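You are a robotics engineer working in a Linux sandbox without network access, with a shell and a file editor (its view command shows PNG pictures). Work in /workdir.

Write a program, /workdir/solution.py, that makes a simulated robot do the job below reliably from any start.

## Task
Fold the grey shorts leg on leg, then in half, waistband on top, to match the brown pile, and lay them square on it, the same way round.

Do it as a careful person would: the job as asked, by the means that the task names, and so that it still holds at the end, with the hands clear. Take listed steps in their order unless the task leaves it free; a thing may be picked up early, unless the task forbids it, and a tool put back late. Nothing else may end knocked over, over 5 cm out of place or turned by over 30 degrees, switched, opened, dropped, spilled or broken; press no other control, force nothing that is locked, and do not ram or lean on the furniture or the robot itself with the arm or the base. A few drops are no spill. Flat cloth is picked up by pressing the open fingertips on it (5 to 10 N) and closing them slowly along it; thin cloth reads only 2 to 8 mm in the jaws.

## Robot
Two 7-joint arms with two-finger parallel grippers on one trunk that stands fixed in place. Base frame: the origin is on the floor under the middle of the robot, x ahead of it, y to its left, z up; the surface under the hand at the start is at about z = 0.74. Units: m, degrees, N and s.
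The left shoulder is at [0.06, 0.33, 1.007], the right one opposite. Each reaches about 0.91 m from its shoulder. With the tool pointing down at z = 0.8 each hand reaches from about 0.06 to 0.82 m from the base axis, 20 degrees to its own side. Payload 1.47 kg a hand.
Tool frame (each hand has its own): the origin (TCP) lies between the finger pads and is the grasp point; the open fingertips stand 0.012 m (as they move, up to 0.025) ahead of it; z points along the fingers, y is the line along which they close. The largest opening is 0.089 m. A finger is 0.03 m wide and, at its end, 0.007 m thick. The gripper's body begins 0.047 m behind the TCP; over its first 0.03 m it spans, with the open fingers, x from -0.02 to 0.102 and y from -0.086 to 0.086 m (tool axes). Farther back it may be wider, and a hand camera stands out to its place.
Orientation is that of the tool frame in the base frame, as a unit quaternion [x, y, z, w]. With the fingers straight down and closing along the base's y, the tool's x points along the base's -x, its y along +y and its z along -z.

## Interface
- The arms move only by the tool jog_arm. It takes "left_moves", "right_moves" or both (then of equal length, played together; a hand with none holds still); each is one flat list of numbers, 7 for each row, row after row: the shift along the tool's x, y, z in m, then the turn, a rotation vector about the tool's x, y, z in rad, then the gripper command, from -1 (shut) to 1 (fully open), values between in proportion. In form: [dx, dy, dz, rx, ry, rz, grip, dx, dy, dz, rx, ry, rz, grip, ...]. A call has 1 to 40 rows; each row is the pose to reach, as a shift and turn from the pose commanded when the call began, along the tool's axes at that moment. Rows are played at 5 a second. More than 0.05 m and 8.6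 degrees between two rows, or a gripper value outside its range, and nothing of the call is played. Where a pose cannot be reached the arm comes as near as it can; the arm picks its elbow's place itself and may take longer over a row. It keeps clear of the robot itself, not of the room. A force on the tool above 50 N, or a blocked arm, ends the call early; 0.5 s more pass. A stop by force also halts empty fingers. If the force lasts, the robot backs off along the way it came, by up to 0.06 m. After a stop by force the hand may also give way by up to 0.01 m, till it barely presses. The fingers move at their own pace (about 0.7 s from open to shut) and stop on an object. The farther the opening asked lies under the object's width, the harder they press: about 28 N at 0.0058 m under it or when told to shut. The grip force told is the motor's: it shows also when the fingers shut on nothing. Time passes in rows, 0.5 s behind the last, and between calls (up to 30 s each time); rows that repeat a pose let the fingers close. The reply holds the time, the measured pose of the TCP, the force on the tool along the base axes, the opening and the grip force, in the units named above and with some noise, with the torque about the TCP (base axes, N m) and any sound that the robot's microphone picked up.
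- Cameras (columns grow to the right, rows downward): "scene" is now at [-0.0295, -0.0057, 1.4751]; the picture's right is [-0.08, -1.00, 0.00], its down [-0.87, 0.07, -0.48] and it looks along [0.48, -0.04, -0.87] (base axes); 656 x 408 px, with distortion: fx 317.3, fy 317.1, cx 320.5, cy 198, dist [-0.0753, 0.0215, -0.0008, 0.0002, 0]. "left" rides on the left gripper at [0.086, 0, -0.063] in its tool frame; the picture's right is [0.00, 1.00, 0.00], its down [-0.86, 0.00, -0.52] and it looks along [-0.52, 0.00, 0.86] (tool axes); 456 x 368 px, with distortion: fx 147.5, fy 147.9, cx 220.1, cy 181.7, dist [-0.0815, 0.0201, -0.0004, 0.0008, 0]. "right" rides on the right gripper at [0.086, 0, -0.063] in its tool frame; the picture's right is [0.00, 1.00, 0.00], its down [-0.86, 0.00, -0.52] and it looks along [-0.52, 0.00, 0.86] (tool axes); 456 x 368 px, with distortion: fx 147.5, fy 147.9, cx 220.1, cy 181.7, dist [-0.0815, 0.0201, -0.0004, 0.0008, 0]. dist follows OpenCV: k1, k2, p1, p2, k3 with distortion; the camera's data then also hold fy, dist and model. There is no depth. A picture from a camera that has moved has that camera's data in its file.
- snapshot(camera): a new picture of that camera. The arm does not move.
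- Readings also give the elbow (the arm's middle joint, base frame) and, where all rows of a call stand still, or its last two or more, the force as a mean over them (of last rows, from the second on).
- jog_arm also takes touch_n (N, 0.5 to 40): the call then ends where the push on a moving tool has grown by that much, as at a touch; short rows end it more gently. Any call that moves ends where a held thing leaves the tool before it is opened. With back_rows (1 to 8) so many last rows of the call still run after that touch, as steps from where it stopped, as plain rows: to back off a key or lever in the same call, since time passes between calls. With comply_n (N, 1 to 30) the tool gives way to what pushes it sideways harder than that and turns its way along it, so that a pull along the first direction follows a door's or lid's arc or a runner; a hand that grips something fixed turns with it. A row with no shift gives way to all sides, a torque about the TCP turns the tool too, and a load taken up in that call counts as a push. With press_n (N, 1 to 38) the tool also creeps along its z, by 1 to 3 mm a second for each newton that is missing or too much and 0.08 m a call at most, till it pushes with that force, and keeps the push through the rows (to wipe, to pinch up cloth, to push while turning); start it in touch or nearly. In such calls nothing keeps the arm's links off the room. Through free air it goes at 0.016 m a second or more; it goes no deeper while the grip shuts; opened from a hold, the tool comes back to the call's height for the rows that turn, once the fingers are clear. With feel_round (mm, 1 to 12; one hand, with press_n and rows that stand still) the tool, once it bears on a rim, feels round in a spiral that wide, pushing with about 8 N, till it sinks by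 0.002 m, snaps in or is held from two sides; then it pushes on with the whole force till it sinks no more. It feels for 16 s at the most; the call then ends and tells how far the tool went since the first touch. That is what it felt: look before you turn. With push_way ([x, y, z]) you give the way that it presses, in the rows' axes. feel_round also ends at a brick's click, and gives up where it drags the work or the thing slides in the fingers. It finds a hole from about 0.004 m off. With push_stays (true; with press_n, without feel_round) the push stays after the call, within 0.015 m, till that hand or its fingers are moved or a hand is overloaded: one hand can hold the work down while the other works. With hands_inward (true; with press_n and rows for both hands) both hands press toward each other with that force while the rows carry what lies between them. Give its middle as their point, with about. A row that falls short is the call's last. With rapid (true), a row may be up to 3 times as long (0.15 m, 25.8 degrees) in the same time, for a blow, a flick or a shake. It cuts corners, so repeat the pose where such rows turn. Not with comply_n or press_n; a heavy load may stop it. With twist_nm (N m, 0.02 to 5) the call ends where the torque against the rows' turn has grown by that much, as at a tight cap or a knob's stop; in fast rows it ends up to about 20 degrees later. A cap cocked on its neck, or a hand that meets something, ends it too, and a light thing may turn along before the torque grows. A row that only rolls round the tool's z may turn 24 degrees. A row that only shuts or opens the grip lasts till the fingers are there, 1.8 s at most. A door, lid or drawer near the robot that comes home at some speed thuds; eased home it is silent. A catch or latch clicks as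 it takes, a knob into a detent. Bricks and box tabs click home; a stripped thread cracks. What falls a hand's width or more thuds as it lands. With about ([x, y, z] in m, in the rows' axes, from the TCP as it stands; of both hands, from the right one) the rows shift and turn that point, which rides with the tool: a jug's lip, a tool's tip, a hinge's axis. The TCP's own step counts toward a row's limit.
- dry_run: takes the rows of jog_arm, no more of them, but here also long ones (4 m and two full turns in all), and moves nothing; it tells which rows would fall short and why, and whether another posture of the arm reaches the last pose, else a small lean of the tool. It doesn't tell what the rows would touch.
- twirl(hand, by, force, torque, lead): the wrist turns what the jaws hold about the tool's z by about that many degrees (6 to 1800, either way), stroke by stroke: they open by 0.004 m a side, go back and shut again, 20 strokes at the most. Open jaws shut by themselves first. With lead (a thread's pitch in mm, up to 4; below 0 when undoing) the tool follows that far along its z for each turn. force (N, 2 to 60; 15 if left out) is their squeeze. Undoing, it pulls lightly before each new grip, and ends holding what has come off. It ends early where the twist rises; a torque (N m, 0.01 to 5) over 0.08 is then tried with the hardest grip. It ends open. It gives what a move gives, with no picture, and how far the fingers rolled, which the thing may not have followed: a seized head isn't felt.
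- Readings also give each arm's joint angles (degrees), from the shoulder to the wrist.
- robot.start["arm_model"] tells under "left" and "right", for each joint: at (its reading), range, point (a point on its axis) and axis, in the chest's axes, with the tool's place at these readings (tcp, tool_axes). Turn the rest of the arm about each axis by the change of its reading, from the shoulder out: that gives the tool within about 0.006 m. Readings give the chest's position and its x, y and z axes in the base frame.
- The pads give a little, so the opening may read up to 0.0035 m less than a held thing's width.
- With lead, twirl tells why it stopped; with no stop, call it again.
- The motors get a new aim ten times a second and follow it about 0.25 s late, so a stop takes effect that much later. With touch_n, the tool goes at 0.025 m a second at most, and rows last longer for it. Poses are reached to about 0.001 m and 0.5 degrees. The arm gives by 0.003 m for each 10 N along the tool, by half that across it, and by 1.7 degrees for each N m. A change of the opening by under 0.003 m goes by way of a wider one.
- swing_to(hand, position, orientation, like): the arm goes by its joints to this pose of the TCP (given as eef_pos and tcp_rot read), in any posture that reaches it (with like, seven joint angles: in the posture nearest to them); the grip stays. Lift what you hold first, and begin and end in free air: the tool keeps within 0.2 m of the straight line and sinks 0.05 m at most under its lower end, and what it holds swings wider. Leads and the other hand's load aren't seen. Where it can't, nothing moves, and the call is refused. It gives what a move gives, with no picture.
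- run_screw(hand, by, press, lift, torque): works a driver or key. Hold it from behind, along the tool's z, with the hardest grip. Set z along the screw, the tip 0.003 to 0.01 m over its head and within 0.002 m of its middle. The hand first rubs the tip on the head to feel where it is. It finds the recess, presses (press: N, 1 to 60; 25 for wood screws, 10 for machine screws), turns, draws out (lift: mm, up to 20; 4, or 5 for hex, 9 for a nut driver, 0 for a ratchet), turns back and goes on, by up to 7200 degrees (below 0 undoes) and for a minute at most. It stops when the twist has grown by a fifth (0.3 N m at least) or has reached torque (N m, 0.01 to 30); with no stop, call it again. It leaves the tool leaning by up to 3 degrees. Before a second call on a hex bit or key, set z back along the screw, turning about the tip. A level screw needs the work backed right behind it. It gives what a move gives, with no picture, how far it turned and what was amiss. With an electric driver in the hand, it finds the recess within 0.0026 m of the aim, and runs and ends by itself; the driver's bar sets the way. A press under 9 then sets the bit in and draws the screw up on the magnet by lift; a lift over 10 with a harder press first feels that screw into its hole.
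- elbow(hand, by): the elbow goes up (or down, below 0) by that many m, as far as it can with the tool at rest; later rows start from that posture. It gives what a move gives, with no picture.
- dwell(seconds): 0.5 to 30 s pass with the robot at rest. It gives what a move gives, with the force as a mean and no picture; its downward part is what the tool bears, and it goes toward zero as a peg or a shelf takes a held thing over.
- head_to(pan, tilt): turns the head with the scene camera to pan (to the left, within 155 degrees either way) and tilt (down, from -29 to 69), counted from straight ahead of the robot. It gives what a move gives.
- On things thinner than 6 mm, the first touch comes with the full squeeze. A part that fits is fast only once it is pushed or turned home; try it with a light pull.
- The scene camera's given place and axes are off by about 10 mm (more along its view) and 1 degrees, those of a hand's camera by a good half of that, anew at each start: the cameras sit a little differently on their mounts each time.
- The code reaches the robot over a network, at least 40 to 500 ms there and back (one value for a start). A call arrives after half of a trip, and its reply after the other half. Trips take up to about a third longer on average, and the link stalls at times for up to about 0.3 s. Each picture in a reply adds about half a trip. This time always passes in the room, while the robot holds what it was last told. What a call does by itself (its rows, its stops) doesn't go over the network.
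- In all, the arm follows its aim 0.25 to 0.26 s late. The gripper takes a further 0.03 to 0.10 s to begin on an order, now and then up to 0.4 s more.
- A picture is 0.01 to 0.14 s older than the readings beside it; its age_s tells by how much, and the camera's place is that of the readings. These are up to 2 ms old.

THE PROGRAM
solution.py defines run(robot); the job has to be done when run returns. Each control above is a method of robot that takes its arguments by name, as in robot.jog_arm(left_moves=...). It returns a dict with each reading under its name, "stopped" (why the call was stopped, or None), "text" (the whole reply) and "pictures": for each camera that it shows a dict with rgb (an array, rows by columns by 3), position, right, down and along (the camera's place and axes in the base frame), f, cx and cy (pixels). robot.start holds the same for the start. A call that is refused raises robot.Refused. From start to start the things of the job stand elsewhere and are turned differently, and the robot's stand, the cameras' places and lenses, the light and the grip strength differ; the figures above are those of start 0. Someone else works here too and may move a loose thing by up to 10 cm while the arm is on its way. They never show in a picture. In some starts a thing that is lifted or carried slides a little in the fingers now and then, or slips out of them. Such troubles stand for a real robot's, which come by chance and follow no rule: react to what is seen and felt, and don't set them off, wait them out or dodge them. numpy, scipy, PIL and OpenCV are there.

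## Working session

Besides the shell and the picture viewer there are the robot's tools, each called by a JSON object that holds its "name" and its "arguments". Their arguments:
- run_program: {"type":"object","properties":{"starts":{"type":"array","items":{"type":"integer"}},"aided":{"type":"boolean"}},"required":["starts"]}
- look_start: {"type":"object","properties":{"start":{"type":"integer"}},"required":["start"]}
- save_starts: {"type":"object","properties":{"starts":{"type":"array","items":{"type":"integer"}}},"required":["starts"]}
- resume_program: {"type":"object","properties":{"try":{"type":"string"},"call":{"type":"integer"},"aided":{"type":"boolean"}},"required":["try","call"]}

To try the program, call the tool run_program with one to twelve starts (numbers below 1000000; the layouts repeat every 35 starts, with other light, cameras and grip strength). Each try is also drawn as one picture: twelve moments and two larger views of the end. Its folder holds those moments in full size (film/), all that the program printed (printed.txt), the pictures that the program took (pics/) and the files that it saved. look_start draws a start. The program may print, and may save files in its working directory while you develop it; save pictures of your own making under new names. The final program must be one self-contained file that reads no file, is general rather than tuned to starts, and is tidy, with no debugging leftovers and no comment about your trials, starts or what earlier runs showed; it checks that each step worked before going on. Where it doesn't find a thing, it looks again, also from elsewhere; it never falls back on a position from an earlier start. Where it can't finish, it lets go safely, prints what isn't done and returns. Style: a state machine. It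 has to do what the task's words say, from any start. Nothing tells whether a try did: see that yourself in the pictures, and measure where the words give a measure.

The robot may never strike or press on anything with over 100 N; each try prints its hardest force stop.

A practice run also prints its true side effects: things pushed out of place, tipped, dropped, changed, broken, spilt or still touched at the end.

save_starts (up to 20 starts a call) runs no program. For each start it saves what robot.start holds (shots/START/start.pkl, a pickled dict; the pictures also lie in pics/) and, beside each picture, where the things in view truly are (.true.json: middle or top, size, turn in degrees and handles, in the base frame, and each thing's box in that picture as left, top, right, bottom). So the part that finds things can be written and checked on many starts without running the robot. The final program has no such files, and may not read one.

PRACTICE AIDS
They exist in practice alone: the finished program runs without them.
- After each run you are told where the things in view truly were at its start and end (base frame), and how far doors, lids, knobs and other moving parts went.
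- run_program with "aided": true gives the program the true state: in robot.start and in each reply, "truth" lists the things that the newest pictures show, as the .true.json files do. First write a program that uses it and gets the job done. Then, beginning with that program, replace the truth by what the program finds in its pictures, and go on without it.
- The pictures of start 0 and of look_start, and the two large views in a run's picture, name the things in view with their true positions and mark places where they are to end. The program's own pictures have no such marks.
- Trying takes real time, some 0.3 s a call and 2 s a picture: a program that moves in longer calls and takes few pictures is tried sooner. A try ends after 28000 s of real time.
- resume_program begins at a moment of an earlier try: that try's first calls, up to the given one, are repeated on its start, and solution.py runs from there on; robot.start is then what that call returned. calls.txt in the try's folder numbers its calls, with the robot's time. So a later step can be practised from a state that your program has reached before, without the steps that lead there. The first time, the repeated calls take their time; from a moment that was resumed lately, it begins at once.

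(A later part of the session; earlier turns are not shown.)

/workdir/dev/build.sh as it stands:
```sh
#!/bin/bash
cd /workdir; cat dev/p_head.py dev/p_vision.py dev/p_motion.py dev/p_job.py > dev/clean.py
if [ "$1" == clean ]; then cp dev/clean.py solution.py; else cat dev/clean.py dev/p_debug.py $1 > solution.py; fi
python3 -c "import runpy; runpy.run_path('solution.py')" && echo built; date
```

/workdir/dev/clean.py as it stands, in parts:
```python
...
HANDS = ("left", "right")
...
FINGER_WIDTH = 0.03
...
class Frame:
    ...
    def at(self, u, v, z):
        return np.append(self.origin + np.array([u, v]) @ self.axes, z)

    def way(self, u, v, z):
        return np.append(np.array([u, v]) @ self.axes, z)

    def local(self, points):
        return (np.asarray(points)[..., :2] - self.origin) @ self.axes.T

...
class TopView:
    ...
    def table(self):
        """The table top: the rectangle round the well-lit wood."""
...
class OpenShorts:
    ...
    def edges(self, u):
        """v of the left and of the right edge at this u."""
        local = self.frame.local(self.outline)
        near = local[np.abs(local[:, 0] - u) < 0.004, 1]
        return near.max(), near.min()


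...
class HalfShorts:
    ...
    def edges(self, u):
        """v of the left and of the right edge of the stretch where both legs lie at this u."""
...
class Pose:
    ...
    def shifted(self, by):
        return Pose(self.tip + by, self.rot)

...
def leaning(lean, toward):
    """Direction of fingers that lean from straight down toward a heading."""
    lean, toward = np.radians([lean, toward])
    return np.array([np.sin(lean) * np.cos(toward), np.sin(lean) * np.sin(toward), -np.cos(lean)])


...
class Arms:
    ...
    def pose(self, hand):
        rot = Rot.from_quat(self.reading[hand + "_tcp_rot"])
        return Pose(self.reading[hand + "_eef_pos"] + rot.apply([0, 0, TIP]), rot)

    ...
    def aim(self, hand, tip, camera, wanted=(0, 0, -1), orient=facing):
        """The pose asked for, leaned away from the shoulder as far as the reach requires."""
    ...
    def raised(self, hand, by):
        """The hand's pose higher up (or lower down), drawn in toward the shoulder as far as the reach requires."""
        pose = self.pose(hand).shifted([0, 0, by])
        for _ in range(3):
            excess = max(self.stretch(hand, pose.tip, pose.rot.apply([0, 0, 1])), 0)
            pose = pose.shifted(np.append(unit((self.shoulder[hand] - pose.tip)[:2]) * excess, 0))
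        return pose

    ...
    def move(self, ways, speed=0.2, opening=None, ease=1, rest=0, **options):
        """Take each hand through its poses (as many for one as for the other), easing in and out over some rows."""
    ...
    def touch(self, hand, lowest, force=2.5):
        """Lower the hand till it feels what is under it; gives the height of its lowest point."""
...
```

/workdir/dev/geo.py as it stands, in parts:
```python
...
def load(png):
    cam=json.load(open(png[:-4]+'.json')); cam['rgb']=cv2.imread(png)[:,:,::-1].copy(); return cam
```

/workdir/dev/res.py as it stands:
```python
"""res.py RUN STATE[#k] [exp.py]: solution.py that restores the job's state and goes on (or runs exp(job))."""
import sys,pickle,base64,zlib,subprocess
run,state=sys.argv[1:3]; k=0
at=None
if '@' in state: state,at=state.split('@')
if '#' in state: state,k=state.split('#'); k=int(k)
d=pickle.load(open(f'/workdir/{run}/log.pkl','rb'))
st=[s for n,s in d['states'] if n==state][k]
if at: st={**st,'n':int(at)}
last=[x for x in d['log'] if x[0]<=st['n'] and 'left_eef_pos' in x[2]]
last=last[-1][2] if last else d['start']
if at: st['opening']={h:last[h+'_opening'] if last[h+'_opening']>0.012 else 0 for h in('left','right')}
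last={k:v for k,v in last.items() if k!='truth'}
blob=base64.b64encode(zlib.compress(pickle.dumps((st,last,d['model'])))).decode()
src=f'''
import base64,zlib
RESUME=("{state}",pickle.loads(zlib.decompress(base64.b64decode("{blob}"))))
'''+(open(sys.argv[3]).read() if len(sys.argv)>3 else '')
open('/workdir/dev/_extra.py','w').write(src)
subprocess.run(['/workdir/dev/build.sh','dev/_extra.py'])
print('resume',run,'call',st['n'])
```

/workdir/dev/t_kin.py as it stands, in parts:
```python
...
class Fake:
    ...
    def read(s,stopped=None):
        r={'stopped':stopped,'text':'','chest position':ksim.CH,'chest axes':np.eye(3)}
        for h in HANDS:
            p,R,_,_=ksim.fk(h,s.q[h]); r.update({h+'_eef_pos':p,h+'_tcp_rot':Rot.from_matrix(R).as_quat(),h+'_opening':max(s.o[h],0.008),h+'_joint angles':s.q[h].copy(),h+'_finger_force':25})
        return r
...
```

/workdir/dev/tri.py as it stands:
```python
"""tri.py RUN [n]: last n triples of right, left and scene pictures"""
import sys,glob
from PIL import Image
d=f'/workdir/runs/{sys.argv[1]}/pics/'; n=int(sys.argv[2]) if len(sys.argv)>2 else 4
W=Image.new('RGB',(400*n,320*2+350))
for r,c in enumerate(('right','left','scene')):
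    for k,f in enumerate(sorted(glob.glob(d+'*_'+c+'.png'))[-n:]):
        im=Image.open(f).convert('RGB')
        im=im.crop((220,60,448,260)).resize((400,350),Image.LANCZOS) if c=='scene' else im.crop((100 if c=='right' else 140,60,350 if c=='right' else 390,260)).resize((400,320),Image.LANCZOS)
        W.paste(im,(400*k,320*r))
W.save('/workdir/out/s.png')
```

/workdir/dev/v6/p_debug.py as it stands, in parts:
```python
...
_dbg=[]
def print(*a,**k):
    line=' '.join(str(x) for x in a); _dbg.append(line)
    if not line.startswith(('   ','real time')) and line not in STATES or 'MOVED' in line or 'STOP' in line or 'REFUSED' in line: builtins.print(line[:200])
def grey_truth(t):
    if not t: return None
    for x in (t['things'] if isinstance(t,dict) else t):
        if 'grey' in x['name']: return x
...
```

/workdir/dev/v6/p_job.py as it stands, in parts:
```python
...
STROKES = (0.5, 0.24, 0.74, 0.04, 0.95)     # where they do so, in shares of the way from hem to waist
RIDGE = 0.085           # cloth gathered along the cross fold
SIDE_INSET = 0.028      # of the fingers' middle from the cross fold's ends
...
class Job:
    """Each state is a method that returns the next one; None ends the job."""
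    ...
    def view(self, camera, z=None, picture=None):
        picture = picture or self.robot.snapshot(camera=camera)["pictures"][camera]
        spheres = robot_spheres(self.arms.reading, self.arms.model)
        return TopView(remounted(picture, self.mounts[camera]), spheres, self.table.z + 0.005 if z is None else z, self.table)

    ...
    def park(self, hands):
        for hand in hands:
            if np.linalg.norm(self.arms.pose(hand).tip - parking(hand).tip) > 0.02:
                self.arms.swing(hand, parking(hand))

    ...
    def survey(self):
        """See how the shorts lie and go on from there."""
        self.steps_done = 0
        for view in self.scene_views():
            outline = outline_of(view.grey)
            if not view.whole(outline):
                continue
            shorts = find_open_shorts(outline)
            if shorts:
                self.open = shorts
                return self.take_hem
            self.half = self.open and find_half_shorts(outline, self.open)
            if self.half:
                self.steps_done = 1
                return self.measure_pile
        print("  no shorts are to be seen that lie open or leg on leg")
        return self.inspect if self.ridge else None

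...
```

View /workdir/out/s.png

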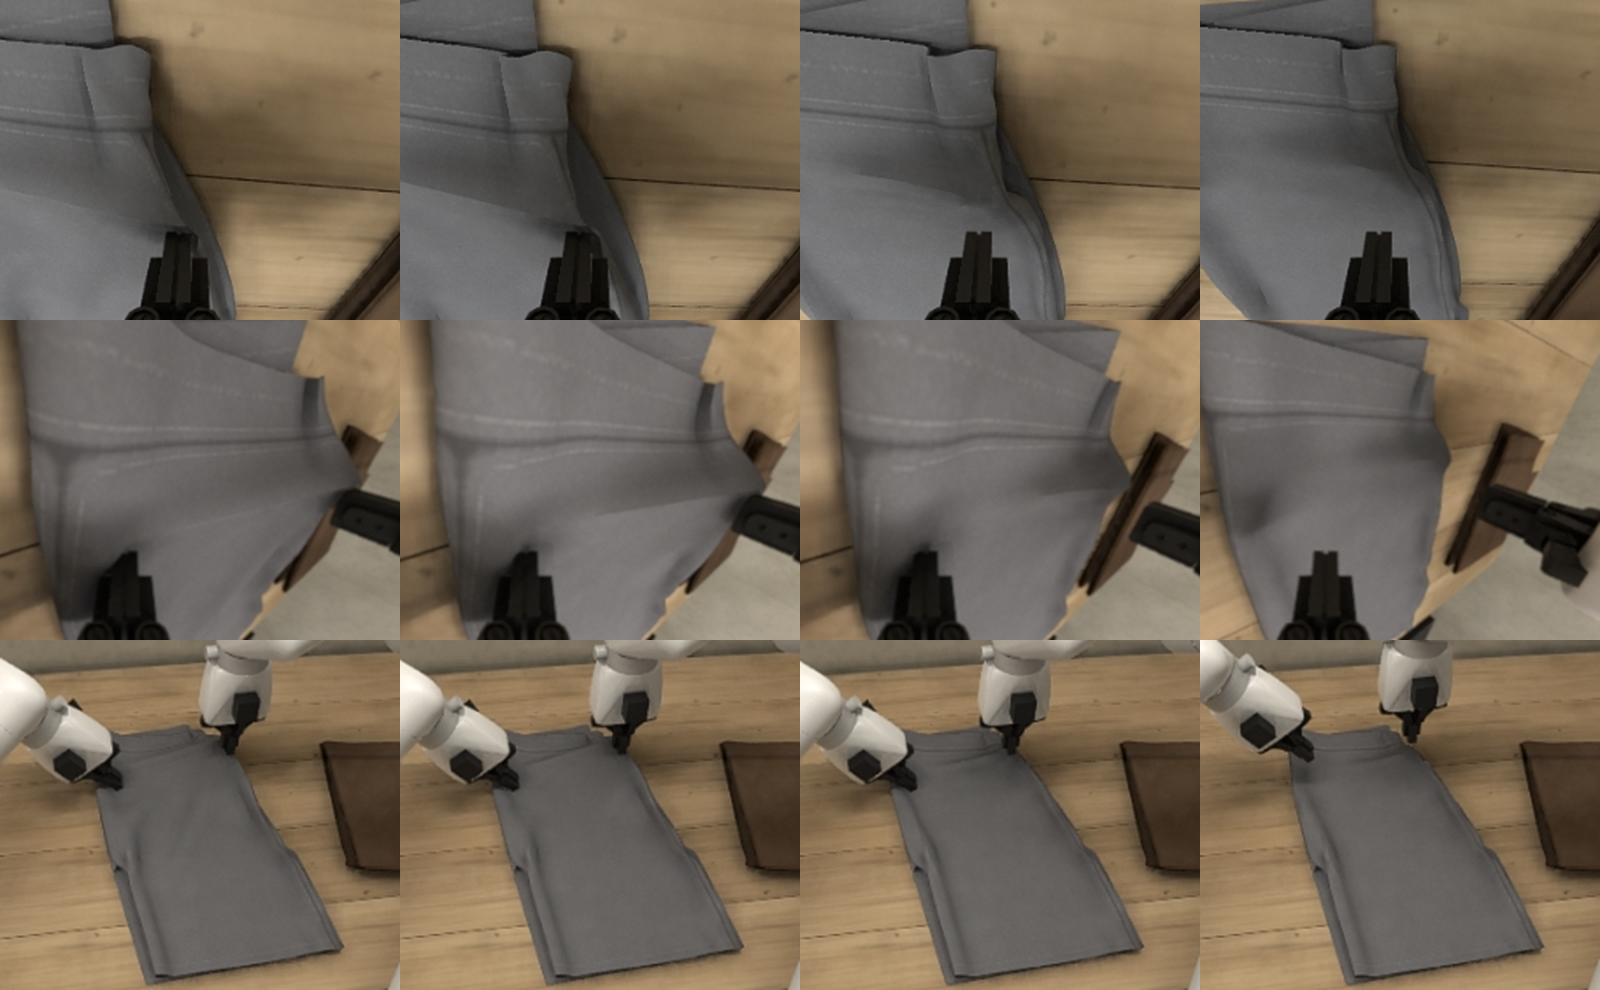

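```bash
cd /workdir && python3 - <<'EOF'
import pickle,glob,numpy as np
def g(t):
    if not t: return None
    for x in (t['things'] if isinstance(t,dict) else t):
        if 'grey' in x['name']: return x
d=pickle.load(open('runs/028_start390/log.pkl','rb'))
for n,k,x in d['log'][26:52]:
    y=g(x.get('truth'))
    print(n,k,y and (y['top_z'],y['neck'],y['own_corners'][3]))
EOF
sed -n '/def smooth/,/return self.survey/p' dev/p_job.py; cat dev/t_ch.py | head -30
```

```text
27 jog_arm (0.783, [0.742, 0.03, 0.757], [0.735, -0.119, 0.77])
28 jog_arm (0.791, [0.742, 0.03, 0.757], [0.732, -0.115, 0.78])
29 jog_arm (0.788, [0.742, 0.03, 0.757], [0.738, -0.125, 0.78])
30 jog_arm (0.788, [0.742, 0.03, 0.757], [0.738, -0.125, 0.78])
31 jog_arm (0.787, [0.742, 0.03, 0.757], [0.738, -0.126, 0.78])
32 jog_arm (0.787, [0.742, 0.03, 0.757], [0.738, -0.126, 0.78])
33 jog_arm (0.772, [0.743, 0.026, 0.757], [0.742, -0.156, 0.767])
34 jog_arm (0.772, [0.743, 0.026, 0.757], [0.742, -0.156, 0.766])
35 jog_arm (0.772, [0.743, 0.026, 0.757], [0.742, -0.156, 0.766])
36 jog_arm (0.772, [0.743, 0.026, 0.758], [0.742, -0.156, 0.766])
37 jog_arm (0.772, [0.742, 0.026, 0.759], [0.743, -0.157, 0.765])
38 jog_arm (0.772, [0.742, 0.026, 0.759], [0.743, -0.157, 0.765])
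39 jog_arm (0.772, [0.742, 0.026, 0.759], [0.743, -0.157, 0.765])
40 jog_arm (0.771, [0.742, 0.025, 0.761], [0.743, -0.157, 0.765])
41 jog_arm (0.771, [0.742, 0.025, 0.761], [0.742, -0.158, 0.765])
42 jog_arm (0.772, [0.742, 0.025, 0.759], [0.742, -0.158, 0.764])
43 jog_arm (0.772, [0.742, 0.025, 0.759], [0.742, -0.158, 0.764])
44 jog_arm (0.772, [0.742, 0.025, 0.759], [0.742, -0.158, 0.764])
45 jog_arm (0.772, [0.742, 0.025, 0.759], [0.742, -0.158, 0.764])
46 jog_arm (0.772, [0.742, 0.025, 0.759], [0.742, -0.158, 0.764])
47 jog_arm (0.772, [0.742, 0.025, 0.759], [0.742, -0.158, 0.764])
48 jog_arm (0.772, [0.743, 0.025, 0.747], [0.743, -0.157, 0.763])
49 jog_arm (0.771, [0.743, 0.025, 0.747], [0.745, -0.164, 0.76])
50 jog_arm (0.77, [0.742, 0.026, 0.752], [0.745, -0.164, 0.761])
51 jog_arm (0.77, [0.742, 0.026, 0.752], [0.745, -0.164, 0.761])
52 swing_to (0.77, [0.742, 0.026, 0.752], [0.745, -0.164, 0.761])
    def smooth(self):
        """Hold the top leg down and brush its outer edge outward, so that it does not stay turned back."""
        arms, frame, z = self.arms, self.open.frame, self.table.z
        for u in frame.local(self.open.waist["right"])[0] * np.array(STROKES):
            edge = self.open.edges(u)[1]
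            held = min(edge + 0.2, -0.015)
            over, hold = (arms.aim("left", frame.at(u, held, z + up), frame.yaw, leaning(35, frame.yaw - 90)) for up in (0.075, 0.03))
            stroke = [arms.aim("right", frame.at(u, v, z + BRUSH), frame.yaw) for v in np.linspace(held - 0.09, edge, 3)]
            stroke = [p.shifted([0, 0, FINGER_WIDTH / 2 * abs(p.rot.apply([1, 0, 0])[2])]) for p in stroke]
            arms.move({"left": [over, hold], "right": [stroke[0].shifted([0, 0, 0.055]), stroke[0]]}, opening=0)
            arms.touch("left", z - 0.01)
            arms.move({"right": stroke[1:] + [stroke[-1].shifted([0, 0, 0.045])]}, speed=0.08)
            # The hands near each other as they rise, so that cloth drawn taut between them falls off.
            arms.move({"left": over, "right": arms.aim("right", frame.at(u, edge + 0.03, z + 0.085), frame.yaw)}, speed=0.08)
        arms.move({h: arms.raised(h, 0.06) for h in HANDS})
        return self.survey
"""t_ch.py PREFIX.. : the moved-checks, offline"""
import sys,glob,json,pickle
exec(''.join(open(f'/workdir/dev/p_{n}.py').read() for n in('head','vision')))
from ev import load
class Ridge: pass
def un(v):
    if isinstance(v,tuple) and v and v[0]=='DC':
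        o=object.__new__(globals()[v[1]]); o.__dict__.update({k:un(x) for k,x in v[2].items()}); return o
    return {k:un(x) for k,x in v.items()} if isinstance(v,dict) else v
def views(r,state,cam):
    d=pickle.load(open(r+'/log.pkl','rb')); S=d['states']
    snaps=[n for n,k,x in d['log'] if k=='snapshot' and x['camera']==cam]; pics=sorted(glob.glob(r+f'/pics/*_{cam}.png'))[1:]
    for i,(name,st) in enumerate(S):
        if name==state:
            J=un(st['job']); end=S[i+1][1]['n'] if i+1<len(S) else 1e9
            for n,p in zip(snaps,pics):
                if st['n']<n<=end:
                    rd=[x for m,k,x in d['log'] if m<n and 'left_eef_pos' in x][-1]
                    yield J,remounted(load(p),J['mounts'][cam]),robot_spheres(rd,d['model']),rd
def rect(pic,z):
    c,w,_=project(pic,np.dstack([GRID,np.full(GRID.shape[:2],z)]))
    return cv2.remap(pic['rgb'],c.astype(np.float32),w.astype(np.float32),cv2.INTER_LINEAR)[:,:,::-1].copy()
def show(v,outline,c,half):
    im=rect(v.picture,v.z); raw=im.copy(); im[v.grey]=im[v.grey]//2+np.array([120,0,0],np.uint8); im[v.wood]=im[v.wood]//2+np.array([0,100,0],np.uint8); im[~v.seen]//=3; im[cells(outline)]=(0,255,255)
    i,j=cells(c); h=int(half/CELL); crop=lambda a:cv2.resize(np.pad(a,((h,h),(h,h),(0,0)))[i:i+2*h,j:j+2*h][::-1,::-1],(330,330))
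    return np.vstack([crop(raw),crop(im)])
if __name__=='__main__':
    ims=[]
    for J,pic,sp,rd in views('/workdir/runs/015_start95','take_waist','left'):
        v=TopView(pic,sp,0.745,J['table']); ims.append(show(v,J['open'].outline,J['open'].waist['left'],0.16))
```

```bash
cd /workdir && python3 - <<'EOF'
import re
p='dev/p_job.py'; s=open(p).read()
old=s[s.index('            arms.move({"right": stroke[1:] + [stroke[-1].shifted([0, 0, 0.045])]}, speed=0.08)'):s.index('        arms.move({h: arms.raised(h, 0.06) for h in HANDS})')]
new='''            # The edge may cling to the fingers while it is taut, so they come back before the other hand lets it go.
            back, clear = (arms.aim("right", frame.at(u, edge + SLACK, z + up), frame.yaw) for up in (0.06, 0.085))
            arms.move({"right": stroke[1:] + [stroke[-1].shifted([0, 0, 0.045]), back]}, speed=0.08)
            arms.move({"left": over, "right": clear}, speed=0.08)
'''
s=s.replace(old,new)
s=s.replace('RIDGE = 0.085 ','SLACK = 0.065           # how far they come back from the edge after each stroke\nRIDGE = 0.085 ')
open(p,'w').write(s)
EOF
head -12 dev/p_job.py
cat > dev/x_sm.py <<'EOF'
def _test():
    def more(self):
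        arms, frame, z = self.arms, self.open.frame, self.table.z
        rng=np.random.default_rng(int(abs(frame.origin[0])*1e5))
        def T():
            x=grey_truth(arms.reading.get('truth')); return x['top_z'],np.array(x['own_corners'][3][:2]),np.array(x['own_corners'][0][:2]),np.array(x['neck'][:2])
        for k in range(16):
            u=frame.local(self.open.waist["right"])[0]*rng.choice([0.74,0.74,0.7,0.78,0.5,0.24])
            edge = self.open.edges(u)[1]; held = min(edge + 0.2, -0.015)
            over, hold = (arms.aim("left", frame.at(u, held, z + up), frame.yaw, leaning(35, frame.yaw - 90)) for up in (0.075, 0.03))
            stroke = [arms.aim("right", frame.at(u, v, z + 0.0105), frame.yaw) for v in np.linspace(held - 0.09, edge, 3)]
            stroke = [p.shifted([0, 0, FINGER_WIDTH / 2 * abs(p.rot.apply([1, 0, 0])[2])]) for p in stroke]
            arms.move({"left": [over, hold], "right": [stroke[0].shifted([0, 0, 0.055]), stroke[0]]}, opening=0)
            arms.touch("left", z - 0.01); t0=T()
            back, clear = (arms.aim("right", frame.at(u, edge + SLACK, z + up), frame.yaw) for up in (0.06, 0.085))
            arms.move({"right": stroke[1:] + [stroke[-1].shifted([0, 0, 0.045])]}, speed=0.08); t1=T()
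            arms.move({"right": back}, speed=0.08); t2=T()
            arms.move({"left": over, "right": clear}, speed=0.08); t3=T()
            _dbg.append(f"STROKE {u:.2f} top {t0[0]} {t1[0]} {t2[0]} {t3[0]} moved waist {np.round((t3[1]-t0[1])*1000)} hem {np.round((t3[2]-t0[2])*1000)} neck {np.round((t3[3]-t0[3])*1000)}")
        self.park(HANDS); self.view("scene")
        return None
    more.__name__='measure_pile'
    def go(self):
        f,z=self.open.frame,self.table.z
        self.arms.move({"left":self.arms.aim("left",f.at(0.25,0.0,z+0.15),f.yaw,leaning(35,f.yaw-90)),"right":self.arms.aim("right",f.at(0.25,-0.15,z+0.15),f.yaw)})
        return more(self)
    go.__name__='measure_pile'; Job.measure_pile=go
_test()
EOF
dev/build.sh dev/x_sm.py
```

```text
# ---------------------------------------------------------------- the job

BITE = 0.038            # cloth gathered at a corner
END_INSET = 0.022       # of the fingers' middle from the hem and from the waist
BRUSH = 0.0135          # height of the fingertips as they smooth the top leg
STROKES = (0.5, 0.24, 0.74, 0.04, 0.95)     # where they do so, in shares of the way from hem to waist
SLACK = 0.065           # how far they come back from the edge after each stroke
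RIDGE = 0.085           # cloth gathered along the cross fold
SIDE_INSET = 0.028      # of the fingers' middle from the cross fold's ends
BOTH_LEGS = 0.0058      # least opening of jaws that hold a ridge of both legs
LEAD = 0.015            # laying down begins this far behind the pile, so that all layers are drawn taut
built
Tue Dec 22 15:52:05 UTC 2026
```

{"name": "run_program", "arguments": {"starts": [390,385,159,89,124,10,19,25,397,413,448,409], "aided": true}}

```text
start 390: the program ran to its end; ended at 318 s after 139 calls; force stops 0; side effects: none; picture: runs/032_start390/film.png
truly, at the start (base frame, m): grey work shorts middle [0.503, 0.02, 0.743], its own corners (two of the hem, then the upper outer ends) [[0.244, 0.32, 0.746], [0.288, -0.313, 0.746], [0.758, -0.161, 0.747], [0.73, 0.231, 0.751]], the middle of its top edge [0.744, 0.037, 0.742], 100% lying open; folded brown shorts middle [0.522, -0.528, 0.764], turned -95.0 degrees; folded brown shorts middle [0.528, -0.523, 0.748], turned -97.0 degrees
truly, at the end (base frame, m): grey work shorts middle [0.511, -0.128, 0.745], its own corners (two of the hem, then the upper outer ends) [[0.288, -0.312, 0.758], [0.288, -0.314, 0.741], [0.758, -0.159, 0.743], [0.745, -0.169, 0.759]], the middle of its top edge [0.74, 0.02, 0.751], 51% lying open; folded brown shorts middle [0.522, -0.528, 0.764], turned -95.0 degrees; folded brown shorts middle [0.528, -0.523, 0.748], turned -97.0 degrees
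Not done: fold them in half; lay them square on the pile

start 385: the program ran to its end; ended at 339 s after 141 calls; force stops 0; side effects: none; picture: runs/032_start385/film.png
truly, at the start (base frame, m): grey work shorts middle [0.503, 0.02, 0.743], its own corners (two of the hem, then the upper outer ends) [[0.244, 0.32, 0.746], [0.288, -0.313, 0.746], [0.758, -0.161, 0.747], [0.73, 0.231, 0.751]], the middle of its top edge [0.744, 0.037, 0.742], 100% lying open
truly, at the end (base frame, m): grey work shorts middle [0.513, -0.124, 0.745], its own corners (two of the hem, then the upper outer ends) [[0.288, -0.296, 0.754], [0.29, -0.314, 0.742], [0.759, -0.161, 0.743], [0.747, -0.164, 0.756]], the middle of its top edge [0.744, 0.026, 0.754], 51% lying open; folded brown shorts middle [0.417, -0.513, 0.764], turned -75.0 degrees; folded brown shorts middle [0.421, -0.506, 0.748], turned -78.0 degrees
Not done: fold them in half; lay them square on the pile

start 159: the program ran to its end; ended at 345 s after 143 calls; force stops 0; side effects: none; picture: runs/032_start159/film.png
truly, at the start (base frame, m): grey work shorts middle [0.503, -0.08, 0.743], its own corners (two of the hem, then the upper outer ends) [[0.244, 0.22, 0.746], [0.288, -0.413, 0.746], [0.758, -0.261, 0.747], [0.73, 0.131, 0.751]], the middle of its top edge [0.744, -0.063, 0.742], 100% lying open; folded brown shorts middle [0.444, -0.607, 0.764], turned -99.0 degrees; folded brown shorts middle [0.45, -0.602, 0.748], turned -102.0 degrees
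truly, at the end (base frame, m): grey work shorts middle [0.513, -0.224, 0.745], its own corners (two of the hem, then the upper outer ends) [[0.291, -0.407, 0.759], [0.291, -0.414, 0.741], [0.759, -0.256, 0.744], [0.748, -0.256, 0.759]], the middle of its top edge [0.742, -0.066, 0.752], 51% lying open; blue wash basket middle [0.76, 0.43, 0.78], turned -90.0 degrees
Not done: fold them in half; lay them square on the pile

start 89: the program ran to its end; ended at 329 s after 139 calls; force stops 0; side effects: none; picture: runs/032_start89/film.png
truly, at the start (base frame, m): grey work shorts middle [0.503, -0.08, 0.743], its own corners (two of the hem, then the upper outer ends) [[0.244, 0.22, 0.746], [0.288, -0.413, 0.746], [0.758, -0.261, 0.747], [0.73, 0.131, 0.751]], the middle of its top edge [0.744, -0.063, 0.742], 100% lying open; folded brown shorts middle [0.444, -0.607, 0.764], turned -99.0 degrees; folded brown shorts middle [0.45, -0.602, 0.748], turned -102.0 degrees
truly, at the end (base frame, m): grey work shorts middle [0.514, -0.218, 0.745], its own corners (two of the hem, then the upper outer ends) [[0.292, -0.394, 0.757], [0.294, -0.416, 0.742], [0.76, -0.255, 0.744], [0.748, -0.247, 0.763]], the middle of its top edge [0.741, -0.062, 0.752], 51% lying open; blue wash basket middle [0.76, 0.43, 0.78], turned -90.0 degrees
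Not done: fold them in half; lay them square on the pile

start 124: the program ran to its end; ended at 346 s after 137 calls; force stops 0; side effects: none; picture: runs/032_start124/film.png
truly, at the start (base frame, m): grey work shorts middle [0.503, -0.08, 0.743], its own corners (two of the hem, then the upper outer ends) [[0.244, 0.22, 0.746], [0.288, -0.413, 0.746], [0.758, -0.261, 0.747], [0.73, 0.131, 0.751]], the middle of its top edge [0.744, -0.063, 0.742], 100% lying open; folded brown shorts middle [0.444, -0.607, 0.764], turned -99.0 degrees; folded brown shorts middle [0.451, -0.602, 0.748], turned -102.0 degrees
truly, at the end (base frame, m): grey work shorts middle [0.514, -0.228, 0.746], its own corners (two of the hem, then the upper outer ends) [[0.303, -0.419, 0.756], [0.289, -0.414, 0.742], [0.757, -0.256, 0.742], [0.748, -0.265, 0.76]], the middle of its top edge [0.743, -0.08, 0.752], 51% lying open; blue wash basket middle [0.76, 0.43, 0.78], turned -90.0 degrees
Not done: fold them in half; lay them square on the pile

start 10: the program ran to its end; ended at 355 s after 139 calls; force stops 0; side effects: none; picture: runs/032_start10/film.png
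truly, at the start (base frame, m): grey work shorts middle [0.503, 0.02, 0.743], its own corners (two of the hem, then the upper outer ends) [[0.244, 0.32, 0.746], [0.288, -0.313, 0.746], [0.758, -0.161, 0.747], [0.73, 0.231, 0.751]], the middle of its top edge [0.744, 0.037, 0.742], 100% lying open; folded brown shorts middle [0.473, -0.492, 0.764], turned -83.0 degrees; folded brown shorts middle [0.477, -0.486, 0.748], turned -86.0 degrees
truly, at the end (base frame, m): grey work shorts middle [0.512, -0.119, 0.745], its own corners (two of the hem, then the upper outer ends) [[0.283, -0.288, 0.757], [0.289, -0.314, 0.742], [0.758, -0.16, 0.744], [0.746, -0.153, 0.763]], the middle of its top edge [0.742, 0.036, 0.75], 52% lying open; folded brown shorts middle [0.473, -0.492, 0.764], turned -83.0 degrees; folded brown shorts middle [0.477, -0.486, 0.748], turned -86.0 degrees
Not done: fold them in half; lay them square on the pile

start 19: the program ran to its end; ended at 326 s after 139 calls; force stops 0; side effects: none; picture: runs/032_start19/film.png
truly, at the start (base frame, m): grey work shorts middle [0.503, -0.08, 0.743], its own corners (two of the hem, then the upper outer ends) [[0.244, 0.22, 0.746], [0.288, -0.413, 0.746], [0.758, -0.261, 0.747], [0.73, 0.131, 0.751]], the middle of its top edge [0.744, -0.063, 0.742], 100% lying open
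truly, at the end (base frame, m): grey work shorts middle [0.513, -0.225, 0.745], its own corners (two of the hem, then the upper outer ends) [[0.289, -0.403, 0.756], [0.29, -0.414, 0.742], [0.759, -0.257, 0.743], [0.749, -0.257, 0.759]], the middle of its top edge [0.742, -0.069, 0.755], 51% lying open; blue wash basket middle [0.76, 0.43, 0.78], turned -90.0 degrees
Not done: fold them in half; lay them square on the pile

start 25: the program ran to its end; ended at 328 s after 139 calls; force stops 0; side effects: none; picture: runs/032_start25/film.png
truly, at the start (base frame, m): grey work shorts middle [0.503, 0.02, 0.743], its own corners (two of the hem, then the upper outer ends) [[0.244, 0.32, 0.746], [0.288, -0.313, 0.746], [0.758, -0.161, 0.747], [0.73, 0.231, 0.751]], the middle of its top edge [0.744, 0.037, 0.742], 100% lying open; folded brown shorts middle [0.472, -0.528, 0.764], turned -107.0 degrees
truly, at the end (base frame, m): grey work shorts middle [0.512, -0.12, 0.745], its own corners (two of the hem, then the upper outer ends) [[0.287, -0.292, 0.756], [0.29, -0.315, 0.742], [0.758, -0.16, 0.743], [0.745, -0.154, 0.761]], the middle of its top edge [0.742, 0.036, 0.75], 51% lying open; folded brown shorts middle [0.472, -0.528, 0.764], turned -107.0 degrees; folded brown shorts middle [0.479, -0.524, 0.748], turned -110.0 degrees
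Not done: fold them in half; lay them square on the pile

start 397: the program ran to its end; ended at 349 s after 139 calls; force stops 0; side effects: none; picture: runs/032_start397/film.png
truly, at the start (base frame, m): grey work shorts middle [0.503, 0.02, 0.743], its own corners (two of the hem, then the upper outer ends) [[0.244, 0.32, 0.746], [0.288, -0.313, 0.746], [0.758, -0.161, 0.747], [0.73, 0.231, 0.751]], the middle of its top edge [0.744, 0.037, 0.742], 100% lying open
truly, at the end (base frame, m): grey work shorts middle [0.512, -0.123, 0.745], its own corners (two of the hem, then the upper outer ends) [[0.286, -0.301, 0.761], [0.288, -0.314, 0.742], [0.758, -0.162, 0.744], [0.745, -0.16, 0.759]], the middle of its top edge [0.743, 0.031, 0.752], 51% lying open; folded brown shorts middle [0.466, -0.531, 0.764], turned -76.0 degrees; folded brown shorts middle [0.47, -0.524, 0.748], turned -79.0 degrees
Not done: fold them in half; lay them square on the pile

start 413: the program ran to its end; ended at 323 s after 140 calls; force stops 0; side effects: none; picture: runs/032_start413/film.png
truly, at the start (base frame, m): grey work shorts middle [0.503, 0.12, 0.743], its own corners (two of the hem, then the upper outer ends) [[0.243, 0.42, 0.746], [0.288, -0.213, 0.746], [0.758, -0.061, 0.747], [0.73, 0.331, 0.751]], the middle of its top edge [0.744, 0.137, 0.742], 100% lying open; folded brown shorts middle [0.467, -0.395, 0.764], turned -84.0 degrees; folded brown shorts middle [0.472, -0.388, 0.748], turned -86.0 degrees
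truly, at the end (base frame, m): grey work shorts middle [0.512, -0.029, 0.745], its own corners (two of the hem, then the upper outer ends) [[0.287, -0.204, 0.761], [0.288, -0.214, 0.742], [0.758, -0.059, 0.743], [0.748, -0.067, 0.758]], the middle of its top edge [0.741, 0.121, 0.751], 51% lying open; folded brown shorts middle [0.467, -0.395, 0.764], turned -84.0 degrees; folded brown shorts middle [0.472, -0.388, 0.748], turned -86.0 degrees
Not done: fold them in half; lay them square on the pile

start 448: the program ran to its end; ended at 316 s after 137 calls; force stops 0; side effects: none; picture: runs/032_start448/film.png
truly, at the start (base frame, m): grey work shorts middle [0.503, 0.12, 0.743], its own corners (two of the hem, then the upper outer ends) [[0.244, 0.42, 0.746], [0.288, -0.213, 0.746], [0.758, -0.061, 0.747], [0.73, 0.331, 0.751]], the middle of its top edge [0.744, 0.137, 0.742], 100% lying open; folded brown shorts middle [0.467, -0.395, 0.764], turned -84.0 degrees; folded brown shorts middle [0.472, -0.388, 0.748], turned -86.0 degrees
truly, at the end (base frame, m): grey work shorts middle [0.51, -0.029, 0.745], its own corners (two of the hem, then the upper outer ends) [[0.294, -0.22, 0.763], [0.289, -0.214, 0.742], [0.757, -0.053, 0.744], [0.745, -0.066, 0.76]], the middle of its top edge [0.736, 0.123, 0.75], 52% lying open; folded brown shorts middle [0.467, -0.395, 0.764], turned -84.0 degrees; folded brown shorts middle [0.472, -0.388, 0.748], turned -86.0 degrees
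Not done: fold them in half; lay them square on the pile

start 409: the program ran to its end; ended at 352 s after 143 calls; force stops 0; side effects: none; picture: runs/032_start409/film.png
truly, at the start (base frame, m): grey work shorts middle [0.553, 0.07, 0.743], its own corners (two of the hem, then the upper outer ends) [[0.293, 0.37, 0.746], [0.338, -0.263, 0.746], [0.808, -0.111, 0.747], [0.78, 0.281, 0.751]], the middle of its top edge [0.794, 0.087, 0.742], 100% lying open; folded brown shorts middle [0.515, -0.463, 0.764], turned -102.0 degrees; folded brown shorts middle [0.522, -0.458, 0.748], turned -105.0 degrees; blue wash basket middle [0.81, 0.58, 0.78], turned -90.0 degrees
truly, at the end (base frame, m): grey work shorts middle [0.562, -0.075, 0.745], its own corners (two of the hem, then the upper outer ends) [[0.335, -0.252, 0.761], [0.338, -0.263, 0.742], [0.808, -0.111, 0.744], [0.794, -0.116, 0.761]], the middle of its top edge [0.792, 0.071, 0.757], 51% lying open; folded brown shorts middle [0.515, -0.463, 0.764], turned -102.0 degrees; folded brown shorts middle [0.522, -0.458, 0.748], turned -105.0 degrees
Not done: fold them in half; lay them square on the pile
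```

```bash
cd /workdir; cp dev/v6/solution.py /tmp/v6_solution.py; for d in runs/032_*; do echo $d $(grep -c STROKE $d/debug.txt); grep STROKE $d/debug.txt | awk '$5>0.79||$6>0.785||$7>0.785'; grep -E "trouble|STOP" $d/debug.txt; done
```

```text
runs/032_start10 16
runs/032_start124 16
runs/032_start159 16
runs/032_start19 16
runs/032_start25 16
runs/032_start385 16
runs/032_start390 16
runs/032_start397 16
runs/032_start409 16
runs/032_start413 16
runs/032_start448 16
runs/032_start89 16
```

```bash
cd /workdir && grep STROKE runs/032_start124/debug.txt; grep -h STROKE runs/032_*/debug.txt | sort -k5 -r | head -5; python3 - <<'EOF'
import pickle,glob,numpy as np
def g(t):
    if not t: return None
    for x in (t['things'] if isinstance(t,dict) else t):
        if 'grey' in x['name']: return x
for r in sorted(glob.glob('runs/032_*')+glob.glob('runs/01[5-9]_*')+glob.glob('runs/02[01]_*')):
    try: d=pickle.load(open(r+'/log.pkl','rb'))
    except Exception: continue
    S=d['states']; names=[n for n,_ in S]
    if 'smooth' not in names: continue
    i=names.index('smooth'); n0=S[i][1]['n']; n1=S[i+1][1]['n'] if i+1<len(S) else 1e9
    tops=[g(x.get('truth'))['top_z'] for n,k,x in d['log'] if n0<n<=n1 and g(x.get('truth'))]
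    if tops: print(r[5:].ljust(14),' '.join(str(int(round((t-0.74)*1000))) for t in tops))
EOF
```

```text
STROKE 0.37 top 0.775 0.775 0.775 0.775 moved waist [0. 0.] hem [0. 0.] neck [ 0. -1.]
STROKE 0.35 top 0.775 0.775 0.775 0.775 moved waist [-1.  0.] hem [0. 0.] neck [0. 0.]
STROKE 0.37 top 0.775 0.775 0.775 0.775 moved waist [0. 0.] hem [0. 0.] neck [0. 0.]
STROKE 0.35 top 0.775 0.775 0.775 0.775 moved waist [0. 0.] hem [0. 0.] neck [0. 0.]
STROKE 0.37 top 0.775 0.775 0.775 0.775 moved waist [ 0. -1.] hem [0. 0.] neck [0. 0.]
STROKE 0.24 top 0.775 0.774 0.774 0.774 moved waist [0. 0.] hem [0. 0.] neck [0. 0.]
STROKE 0.11 top 0.774 0.774 0.774 0.774 moved waist [0. 0.] hem [ 2. -1.] neck [0. 0.]
STROKE 0.11 top 0.774 0.774 0.774 0.774 moved waist [0. 0.] hem [1. 0.] neck [0. 0.]
STROKE 0.33 top 0.774 0.774 0.774 0.774 moved waist [0. 0.] hem [0. 0.] neck [ 0. -1.]
STROKE 0.11 top 0.774 0.774 0.774 0.774 moved waist [0. 0.] hem [ 0. -1.] neck [0. 0.]
STROKE 0.33 top 0.774 0.774 0.774 0.774 moved waist [0. 0.] hem [0. 0.] neck [0. 0.]
STROKE 0.24 top 0.774 0.774 0.774 0.774 moved waist [0. 0.] hem [0. 0.] neck [0. 0.]
STROKE 0.33 top 0.774 0.774 0.774 0.774 moved waist [0. 0.] hem [0. 0.] neck [0. 0.]
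STROKE 0.11 top 0.774 0.774 0.774 0.774 moved waist [0. 0.] hem [1. 0.] neck [0. 0.]
STROKE 0.37 top 0.774 0.774 0.774 0.774 moved waist [0. 0.] hem [0. 0.] neck [0. 0.]
STROKE 0.33 top 0.774 0.774 0.774 0.774 moved waist [0. 0.] hem [0. 0.] neck [0. 0.]
STROKE 0.37 top 0.775 0.775 0.775 0.775 moved waist [0. 0.] hem [0. 0.] neck [0. 0.]
STROKE 0.35 top 0.775 0.775 0.775 0.775 moved waist [0. 0.] hem [0. 0.] neck [0. 0.]
STROKE 0.37 top 0.775 0.775 0.775 0.775 moved waist [0. 0.] hem [0. 0.] neck [ 0. -1.]
STROKE 0.35 top 0.775 0.775 0.775 0.775 moved waist [-1.  0.] hem [0. 0.] neck [0. 0.]
STROKE 0.37 top 0.775 0.775 0.775 0.775 moved waist [ 0. -1.] hem [0. 0.] neck [0. 0.]
015_start124   45 32 32 29 29 29 29 31 31 32 32
015_start130   37 34 34 27 27 25 25 25 25 30 30
015_start159   46 31 31 27 27 26 26 25 25 29 29
015_start165   30 27 27 26 26 25 25 27 27 33 33
015_start194   41 32 32 30 31 29 29 31 31 33 33
015_start200   32 27 27 28 28 28 28 28 28 30 30
015_start229   45 33 34 32 32 26 26 28 28 30 30
015_start264   45 39 38 27 27 26 26 26 26 29 29
015_start299   42 34 34 31 31 25 25 25 25 32 32
015_start334   40 29 29 28 28 24 24 24 24 29 29
015_start89    37 39 39 33 33 33 33 38 38 38 38
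015_start95    52 33 33 27 27 26 26 25 25 28 28
016_start89    37 37 30 30 30 30 31 31 31 31 30 30 30 30 29 29 29 29 29 29 29
017_start1     45 44 44 45 45 45 45 45 45 45 43 43 43 43 43 43 43 43 42 41 41
017_start10    43 43 33 33 33 33 34 34 34 34 29 28 29 29 29 29 29 29 29 28 28
017_start2     48 48 51 51 51 51 45 47 47 45 30 30 30 30 29 29 29 29 31 31 31
017_start25    29 29 29 29 29 29 29 29 29 29 25 25 25 26 26 26 26 26 25 25 25
017_start3     52 52 52 52 41 36 38 38 38 38 38 38 38 38 38 38 38 38 38 38 38
017_start4     32 32 30 30 30 30 28 28 28 28 26 26 25 26 26 26 26 25 25 25 25
017_start5     40 40 34 34 34 34 34 34 34 34 29 29 29 29 29 29 29 29 29 29 29
017_start6     46 46 40 40 40 40 38 38 38 38 33 33 33 33 33 33 33 33 32 32 32
017_start7     38 38 29 29 29 29 29 29 29 29 28 28 28 28 28 28 28 28 27 27 27
017_start8     31 31 31 31 31 31 31 31 31 31 28 28 28 28 28 28 28 27 27 27 27
017_start9     34 33 31 31 31 31 31 31 31 30 25 25 25 25 25 25 25 25 24 24 24
018_start10    37 37 29 29 29 29 29 29 29 29 28 29 29 29 29 29 29 29 60 60 25
018_start124   42 41 33 33 33 33 31 31 31 31 28 28 28 28 28 28 28 28 28 28 28
018_start159   45 45 30 30 30 30 30 30 30 30 28 28 28 28 28 28 28 29 29 28 28
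018_start19    30 30 30 30 30 30 29 29 29 30 29 29 29 29 29 29 29 29 29 29 29
018_start25    44 44 30 30 30 30 31 31 31 31 27 27 27 27 27 27 27 28 28 27 27
018_start4     45 45 30 30 30 30 30 30 30 30 29 29 29 29 29 29 29 29 29 28 28
018_start5     44 44 32 32 32 32 32 32 32 32 28 28 28 28 28 28 28 29 29 28 28
018_start6     46 46 29 29 29 29 29 29 29 29 29 29 29 29 29 29 29 29 28 28 28
018_start7     45 46 32 32 32 32 29 29 29 29 26 25 25 25 25 25 25 26 26 26 26
018_start8     38 38 30 30 31 30 30 30 30 30 29 29 29 29 29 29 29 30 29 29 29
018_start89    50 50 33 33 33 33 33 32 33 32 30 30 30 30 30 30 30 30 30 30 30
018_start9     36 36 30 30 30 30 29 29 29 30 29 29 29 29 29 29 29 30 25 25 25
019_start10    32 32 31 31 31 31 28 28 28 28 28 28 28 28 28 28 28 28 28 28 28
019_start124   37 37 33 34 34 34 31 31 31 31 31 31 31 31 31 31 31 31 31 31 31
019_start159   40 40 37 37 37 37 59 60 57 59 59 54 54 54 54 54 54 54 54 54 54
019_start19    32 32 29 28 29 29 28 28 28 28 27 27 26 26 25 25 25 25 25 25 25
019_start25    33 33 29 29 29 29 29 29 29 29 29 28 28 28 29 28 28 29 29 28 28
019_start4     30 29 29 29 29 29 29 29 29 28 28 29 29 29 28 28 28 29 28 28 28
019_start5     31 31 30 30 30 30 25 25 25 27 27 25 25 25 26 25 25 26 26 26 26
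019_start6     45 46 30 30 30 30 29 29 29 29 28 28 28 28 27 27 27 25 25 25 25
019_start7     33 32 30 30 30 30 30 30 30 30 30 30 30 30 30 30 30 30 30 30 30
019_start8     44 43 30 30 30 30 30 30 30 30 30 30 30 30 30 30 30 30 30 29 29
019_start89    32 32 32 32 32 32 30 30 30 30 30 30 30 30 30 29 29 29 29 29 29
019_start9     47 47 31 32 32 32 32 32 32 31 30 30 30 30 30 30 30 31 29 29 29
021_start159   35 35 35 35 35 35 34 34 34 34 34 34 34
032_start10    33 33 29 29 29 29 28 28 28 28 28 28 28 28 28 28 28 29 28 28 28
032_start124   38 38 35 35 35 35 35 35 35 35 35 35 35 35 35 35 35 35 35 35 35
032_start159   47 47 29 29 29 29 30 29 29 30 30 30 30 30 30 29 29 30 30 29 29
032_start19    43 43 35 35 35 35 34 34 34 34 33 34 34 33 34 34 34 33 33 33 33
032_start25    31 31 31 31 31 31 31 31 31 31 31 31 31 31 31 31 31 31 31 31 31
032_start385   47 47 33 33 33 33 33 33 33 32 32 32 32 32 32 32 32 32 31 31 31
032_start390   47 47 33 34 34 34 33 33 33 33 31 31 31 31 30 29 29 29 27 27 27
032_start397   33 33 31 31 31 31 30 30 30 30 29 28 28 28 29 28 28 29 29 28 28
032_start409   48 47 30 30 30 30 29 29 29 31 30 27 27 27 27 27 27 28 27 27 27
032_start413   45 45 38 38 38 38 33 33 33 32 32 32 32 32 32 32 32 32 31 31 31
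032_start448   33 33 29 28 28 28 28 28 28 30 30 28 28 28 28 28 28 25 24 24 24
032_start89    33 33 30 30 30 30 29 29 29 29 29 29 29 29 29 29 29 29 29 29 29
```

```bash
cd /workdir && sed -n '/^smooth/,/^survey/p' runs/018_start10/debug.txt | tail -8 | cut -c1-200; sed -n '/^smooth/,/^survey/p' runs/019_start159/debug.txt | head -14 | cut -c1-200; cat > dev/x2.py <<'EOF'
def exp(job):
    arms, frame, z = job.arms, job.open.frame, job.table.z
    arms.reading = job.robot._r.start; arms.opening={h:0 for h in HANDS}
    def snap():
        for c in ('right','left','scene'): job.robot.snapshot(camera=c)
    snap()
    u,edge = frame.local(arms.pose("right").tip)
    over = arms.pose("left").shifted([0,0,0.068])
    back, clear = (arms.aim("right", frame.at(u, edge + SLACK, z + up), frame.yaw) for up in (0.06, 0.085))
    arms.move({"right": back}, speed=0.08); snap()
    arms.move({"left": over, "right": clear}, speed=0.08); snap()
    arms.move({h:arms.pose(h).shifted(frame.way(-0.2,0,0)) for h in HANDS}); snap()
EOF
python3 dev/res.py runs/028_start390 smooth@41 dev/x2.py
```

```text
   [45] jog_arm t=113.9 R [ 0.311 -0.308  0.824] o=0.2/19 F=[-0. -1. -0.] 
   [46] jog_arm t=115.4 L [ 0.296 -0.093  0.815] o=0.0/17 F=[-1. -0. -0.] 
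   [47] jog_arm t=119.2 L [0.721 0.034 0.79 ] o=0.0/17 F=[-0. -1.  0.] | R [ 0.726 -0.067  0.78 ] o=0.2/19 F=[ 0. -0. -0.] 
   [48] jog_arm t=122.7 L [0.721 0.034 0.767] o=0.0/17 F=[ 0. -0.  1.] touch
   [49] jog_arm t=125.6 R [ 0.733 -0.159  0.823] o=0.2/19 F=[ 0. -0. -0.] 
   [50] jog_arm t=127.0 L [0.719 0.034 0.817] o=0.0/18 F=[ 1. -0.  1.] 
   [51] jog_arm t=128.7 L [0.719 0.035 0.896] o=0.0/17 F=[ 1.  0. -1.] | R [ 0.702 -0.161  0.902] o=0.2/19 F=[2. 1. 0.] 
survey
smooth
   [33] jog_arm t=73.1 L [ 0.513 -0.141  0.791] o=0.0/15 F=[-0. -0.  0.] | R [ 0.52  -0.248  0.774] o=0.0/16 F=[-1. -1.  1.] 
   [34] jog_arm t=76.4 L [ 0.513 -0.141  0.768] o=0.0/15 F=[-0. -0.  2.] touch
   [35] jog_arm t=79.4 R [ 0.527 -0.358  0.822] o=0.0/16 F=[-0. -0. -1.] 
   [36] jog_arm t=80.9 L [ 0.513 -0.143  0.815] o=0.0/16 F=[-0.  0.  1.] 
   [37] jog_arm t=82.8 L [ 0.392 -0.18   0.791] o=0.0/15 F=[-0. -0.  1.] | R [ 0.398 -0.285  0.776] o=0.0/17 F=[ 0.  1. -0.] 
   [38] jog_arm t=86.1 L [ 0.392 -0.182  0.768] o=0.0/15 F=[-0.  0.  1.] touch
   [39] jog_arm t=89.1 R [ 0.404 -0.389  0.819] o=0.0/16 F=[-1. 10. -2.] 
   [40] jog_arm t=90.4 L [ 0.389 -0.182  0.814] o=0.0/15 F=[  1. -12.   0.] 
   [41] jog_arm t=93.3 L [ 0.627 -0.091  0.79 ] o=0.0/15 F=[-0.  0.  0.] | R [ 0.636 -0.215  0.773] o=0.0/16 F=[-0.  0.  0.] 
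   [42] jog_arm t=96.2 L [ 0.627 -0.092  0.772] o=0.0/15 F=[-0. -2.  1.] touch
   [43] jog_arm t=99.1 R [ 0.64  -0.316  0.821] o=0.0/16 F=[-0. -0. -0.] 
   [44] jog_arm t=100.5 L [ 0.625 -0.102  0.816] o=0.0/15 F=[ 0. -0. -1.] 
   [45] jog_arm t=103.5 L [ 0.297 -0.193  0.791] o=0.0/16 F=[ 0.  0. -0.] | R [ 0.304 -0.3    0.778] o=0.0/16 F=[ 0.  1. -1.] 
built
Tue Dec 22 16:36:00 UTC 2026
resume runs/028_start390 call 41
```

{"name": "resume_program", "arguments": {"try": "runs/027_start390", "call": 41, "aided": true}}

```text
start 390: the program ran to its end; ended at 102 s after 15 calls; force stops 0; side effects: none; picture: runs/033_start390/film.png
truly, at the start (base frame, m): grey work shorts middle [0.503, 0.02, 0.743], its own corners (two of the hem, then the upper outer ends) [[0.244, 0.32, 0.746], [0.288, -0.313, 0.746], [0.758, -0.161, 0.747], [0.73, 0.231, 0.751]], the middle of its top edge [0.744, 0.037, 0.742], 100% lying open; folded brown shorts middle [0.522, -0.528, 0.764], turned -95.0 degrees; folded brown shorts middle [0.528, -0.523, 0.748], turned -97.0 degrees
truly, at the end (base frame, m): grey work shorts middle [0.51, -0.125, 0.746], its own corners (two of the hem, then the upper outer ends) [[0.283, -0.296, 0.756], [0.289, -0.314, 0.742], [0.757, -0.16, 0.744], [0.729, -0.163, 0.754]], the middle of its top edge [0.742, 0.019, 0.761], 51% lying open; folded brown shorts middle [0.522, -0.528, 0.764], turned -95.0 degrees; folded brown shorts middle [0.528, -0.523, 0.748], turned -97.0 degrees
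```

```bash
cd /workdir; grep -v snapshot runs/033_start390/debug.txt | cut -c1-220; python3 dev/tri.py 033_start390
```

```text
       THING folded brown shorts [0.528, -0.523, 0.748] -97.0
       THING folded brown shorts [0.522, -0.528, 0.764] -95.0
       truth [0.51, -0.127, 0.748] own [[0.282, -0.296, 0.755], [0.289, -0.314, 0.742], [0.757, -0.16, 0.745], [0.727, -0.171, 0.762]] neck [0.738, 0.004, 0.767] top 0.803 open 0.5
   [45] jog_arm t=96.5 R [ 0.637 -0.149  0.827] o=0.1/23 F=[ 0. -1.  0.] 
       truth [0.51, -0.124, 0.746] own [[0.283, -0.296, 0.756], [0.289, -0.314, 0.742], [0.757, -0.16, 0.745], [0.728, -0.162, 0.755]] neck [0.741, 0.018, 0.762] top 0.782 open 0.51
   [49] jog_arm t=98.7 L [ 0.625 -0.01   0.838] o=0.0/23 F=[-0. -0. -0.] | R [ 0.633 -0.14   0.851] o=0.1/23 F=[-1.  0. -0.] 
       truth [0.51, -0.125, 0.746] own [[0.283, -0.296, 0.756], [0.289, -0.314, 0.742], [0.757, -0.16, 0.744], [0.729, -0.163, 0.754]] neck [0.742, 0.019, 0.761] top 0.78 open 0.51
   [53] jog_arm t=101.5 L [ 0.428 -0.024  0.839] o=0.0/23 F=[-1. -0.  1.] | R [ 0.432 -0.154  0.852] o=0.1/22 F=[ 0.  0. -0.] 
       truth [0.51, -0.125, 0.746] own [[0.283, -0.296, 0.756], [0.289, -0.314, 0.742], [0.757, -0.16, 0.744], [0.729, -0.163, 0.754]] neck [0.742, 0.019, 0.761] top 0.78 open 0.51
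real time 35.36769509315491
```

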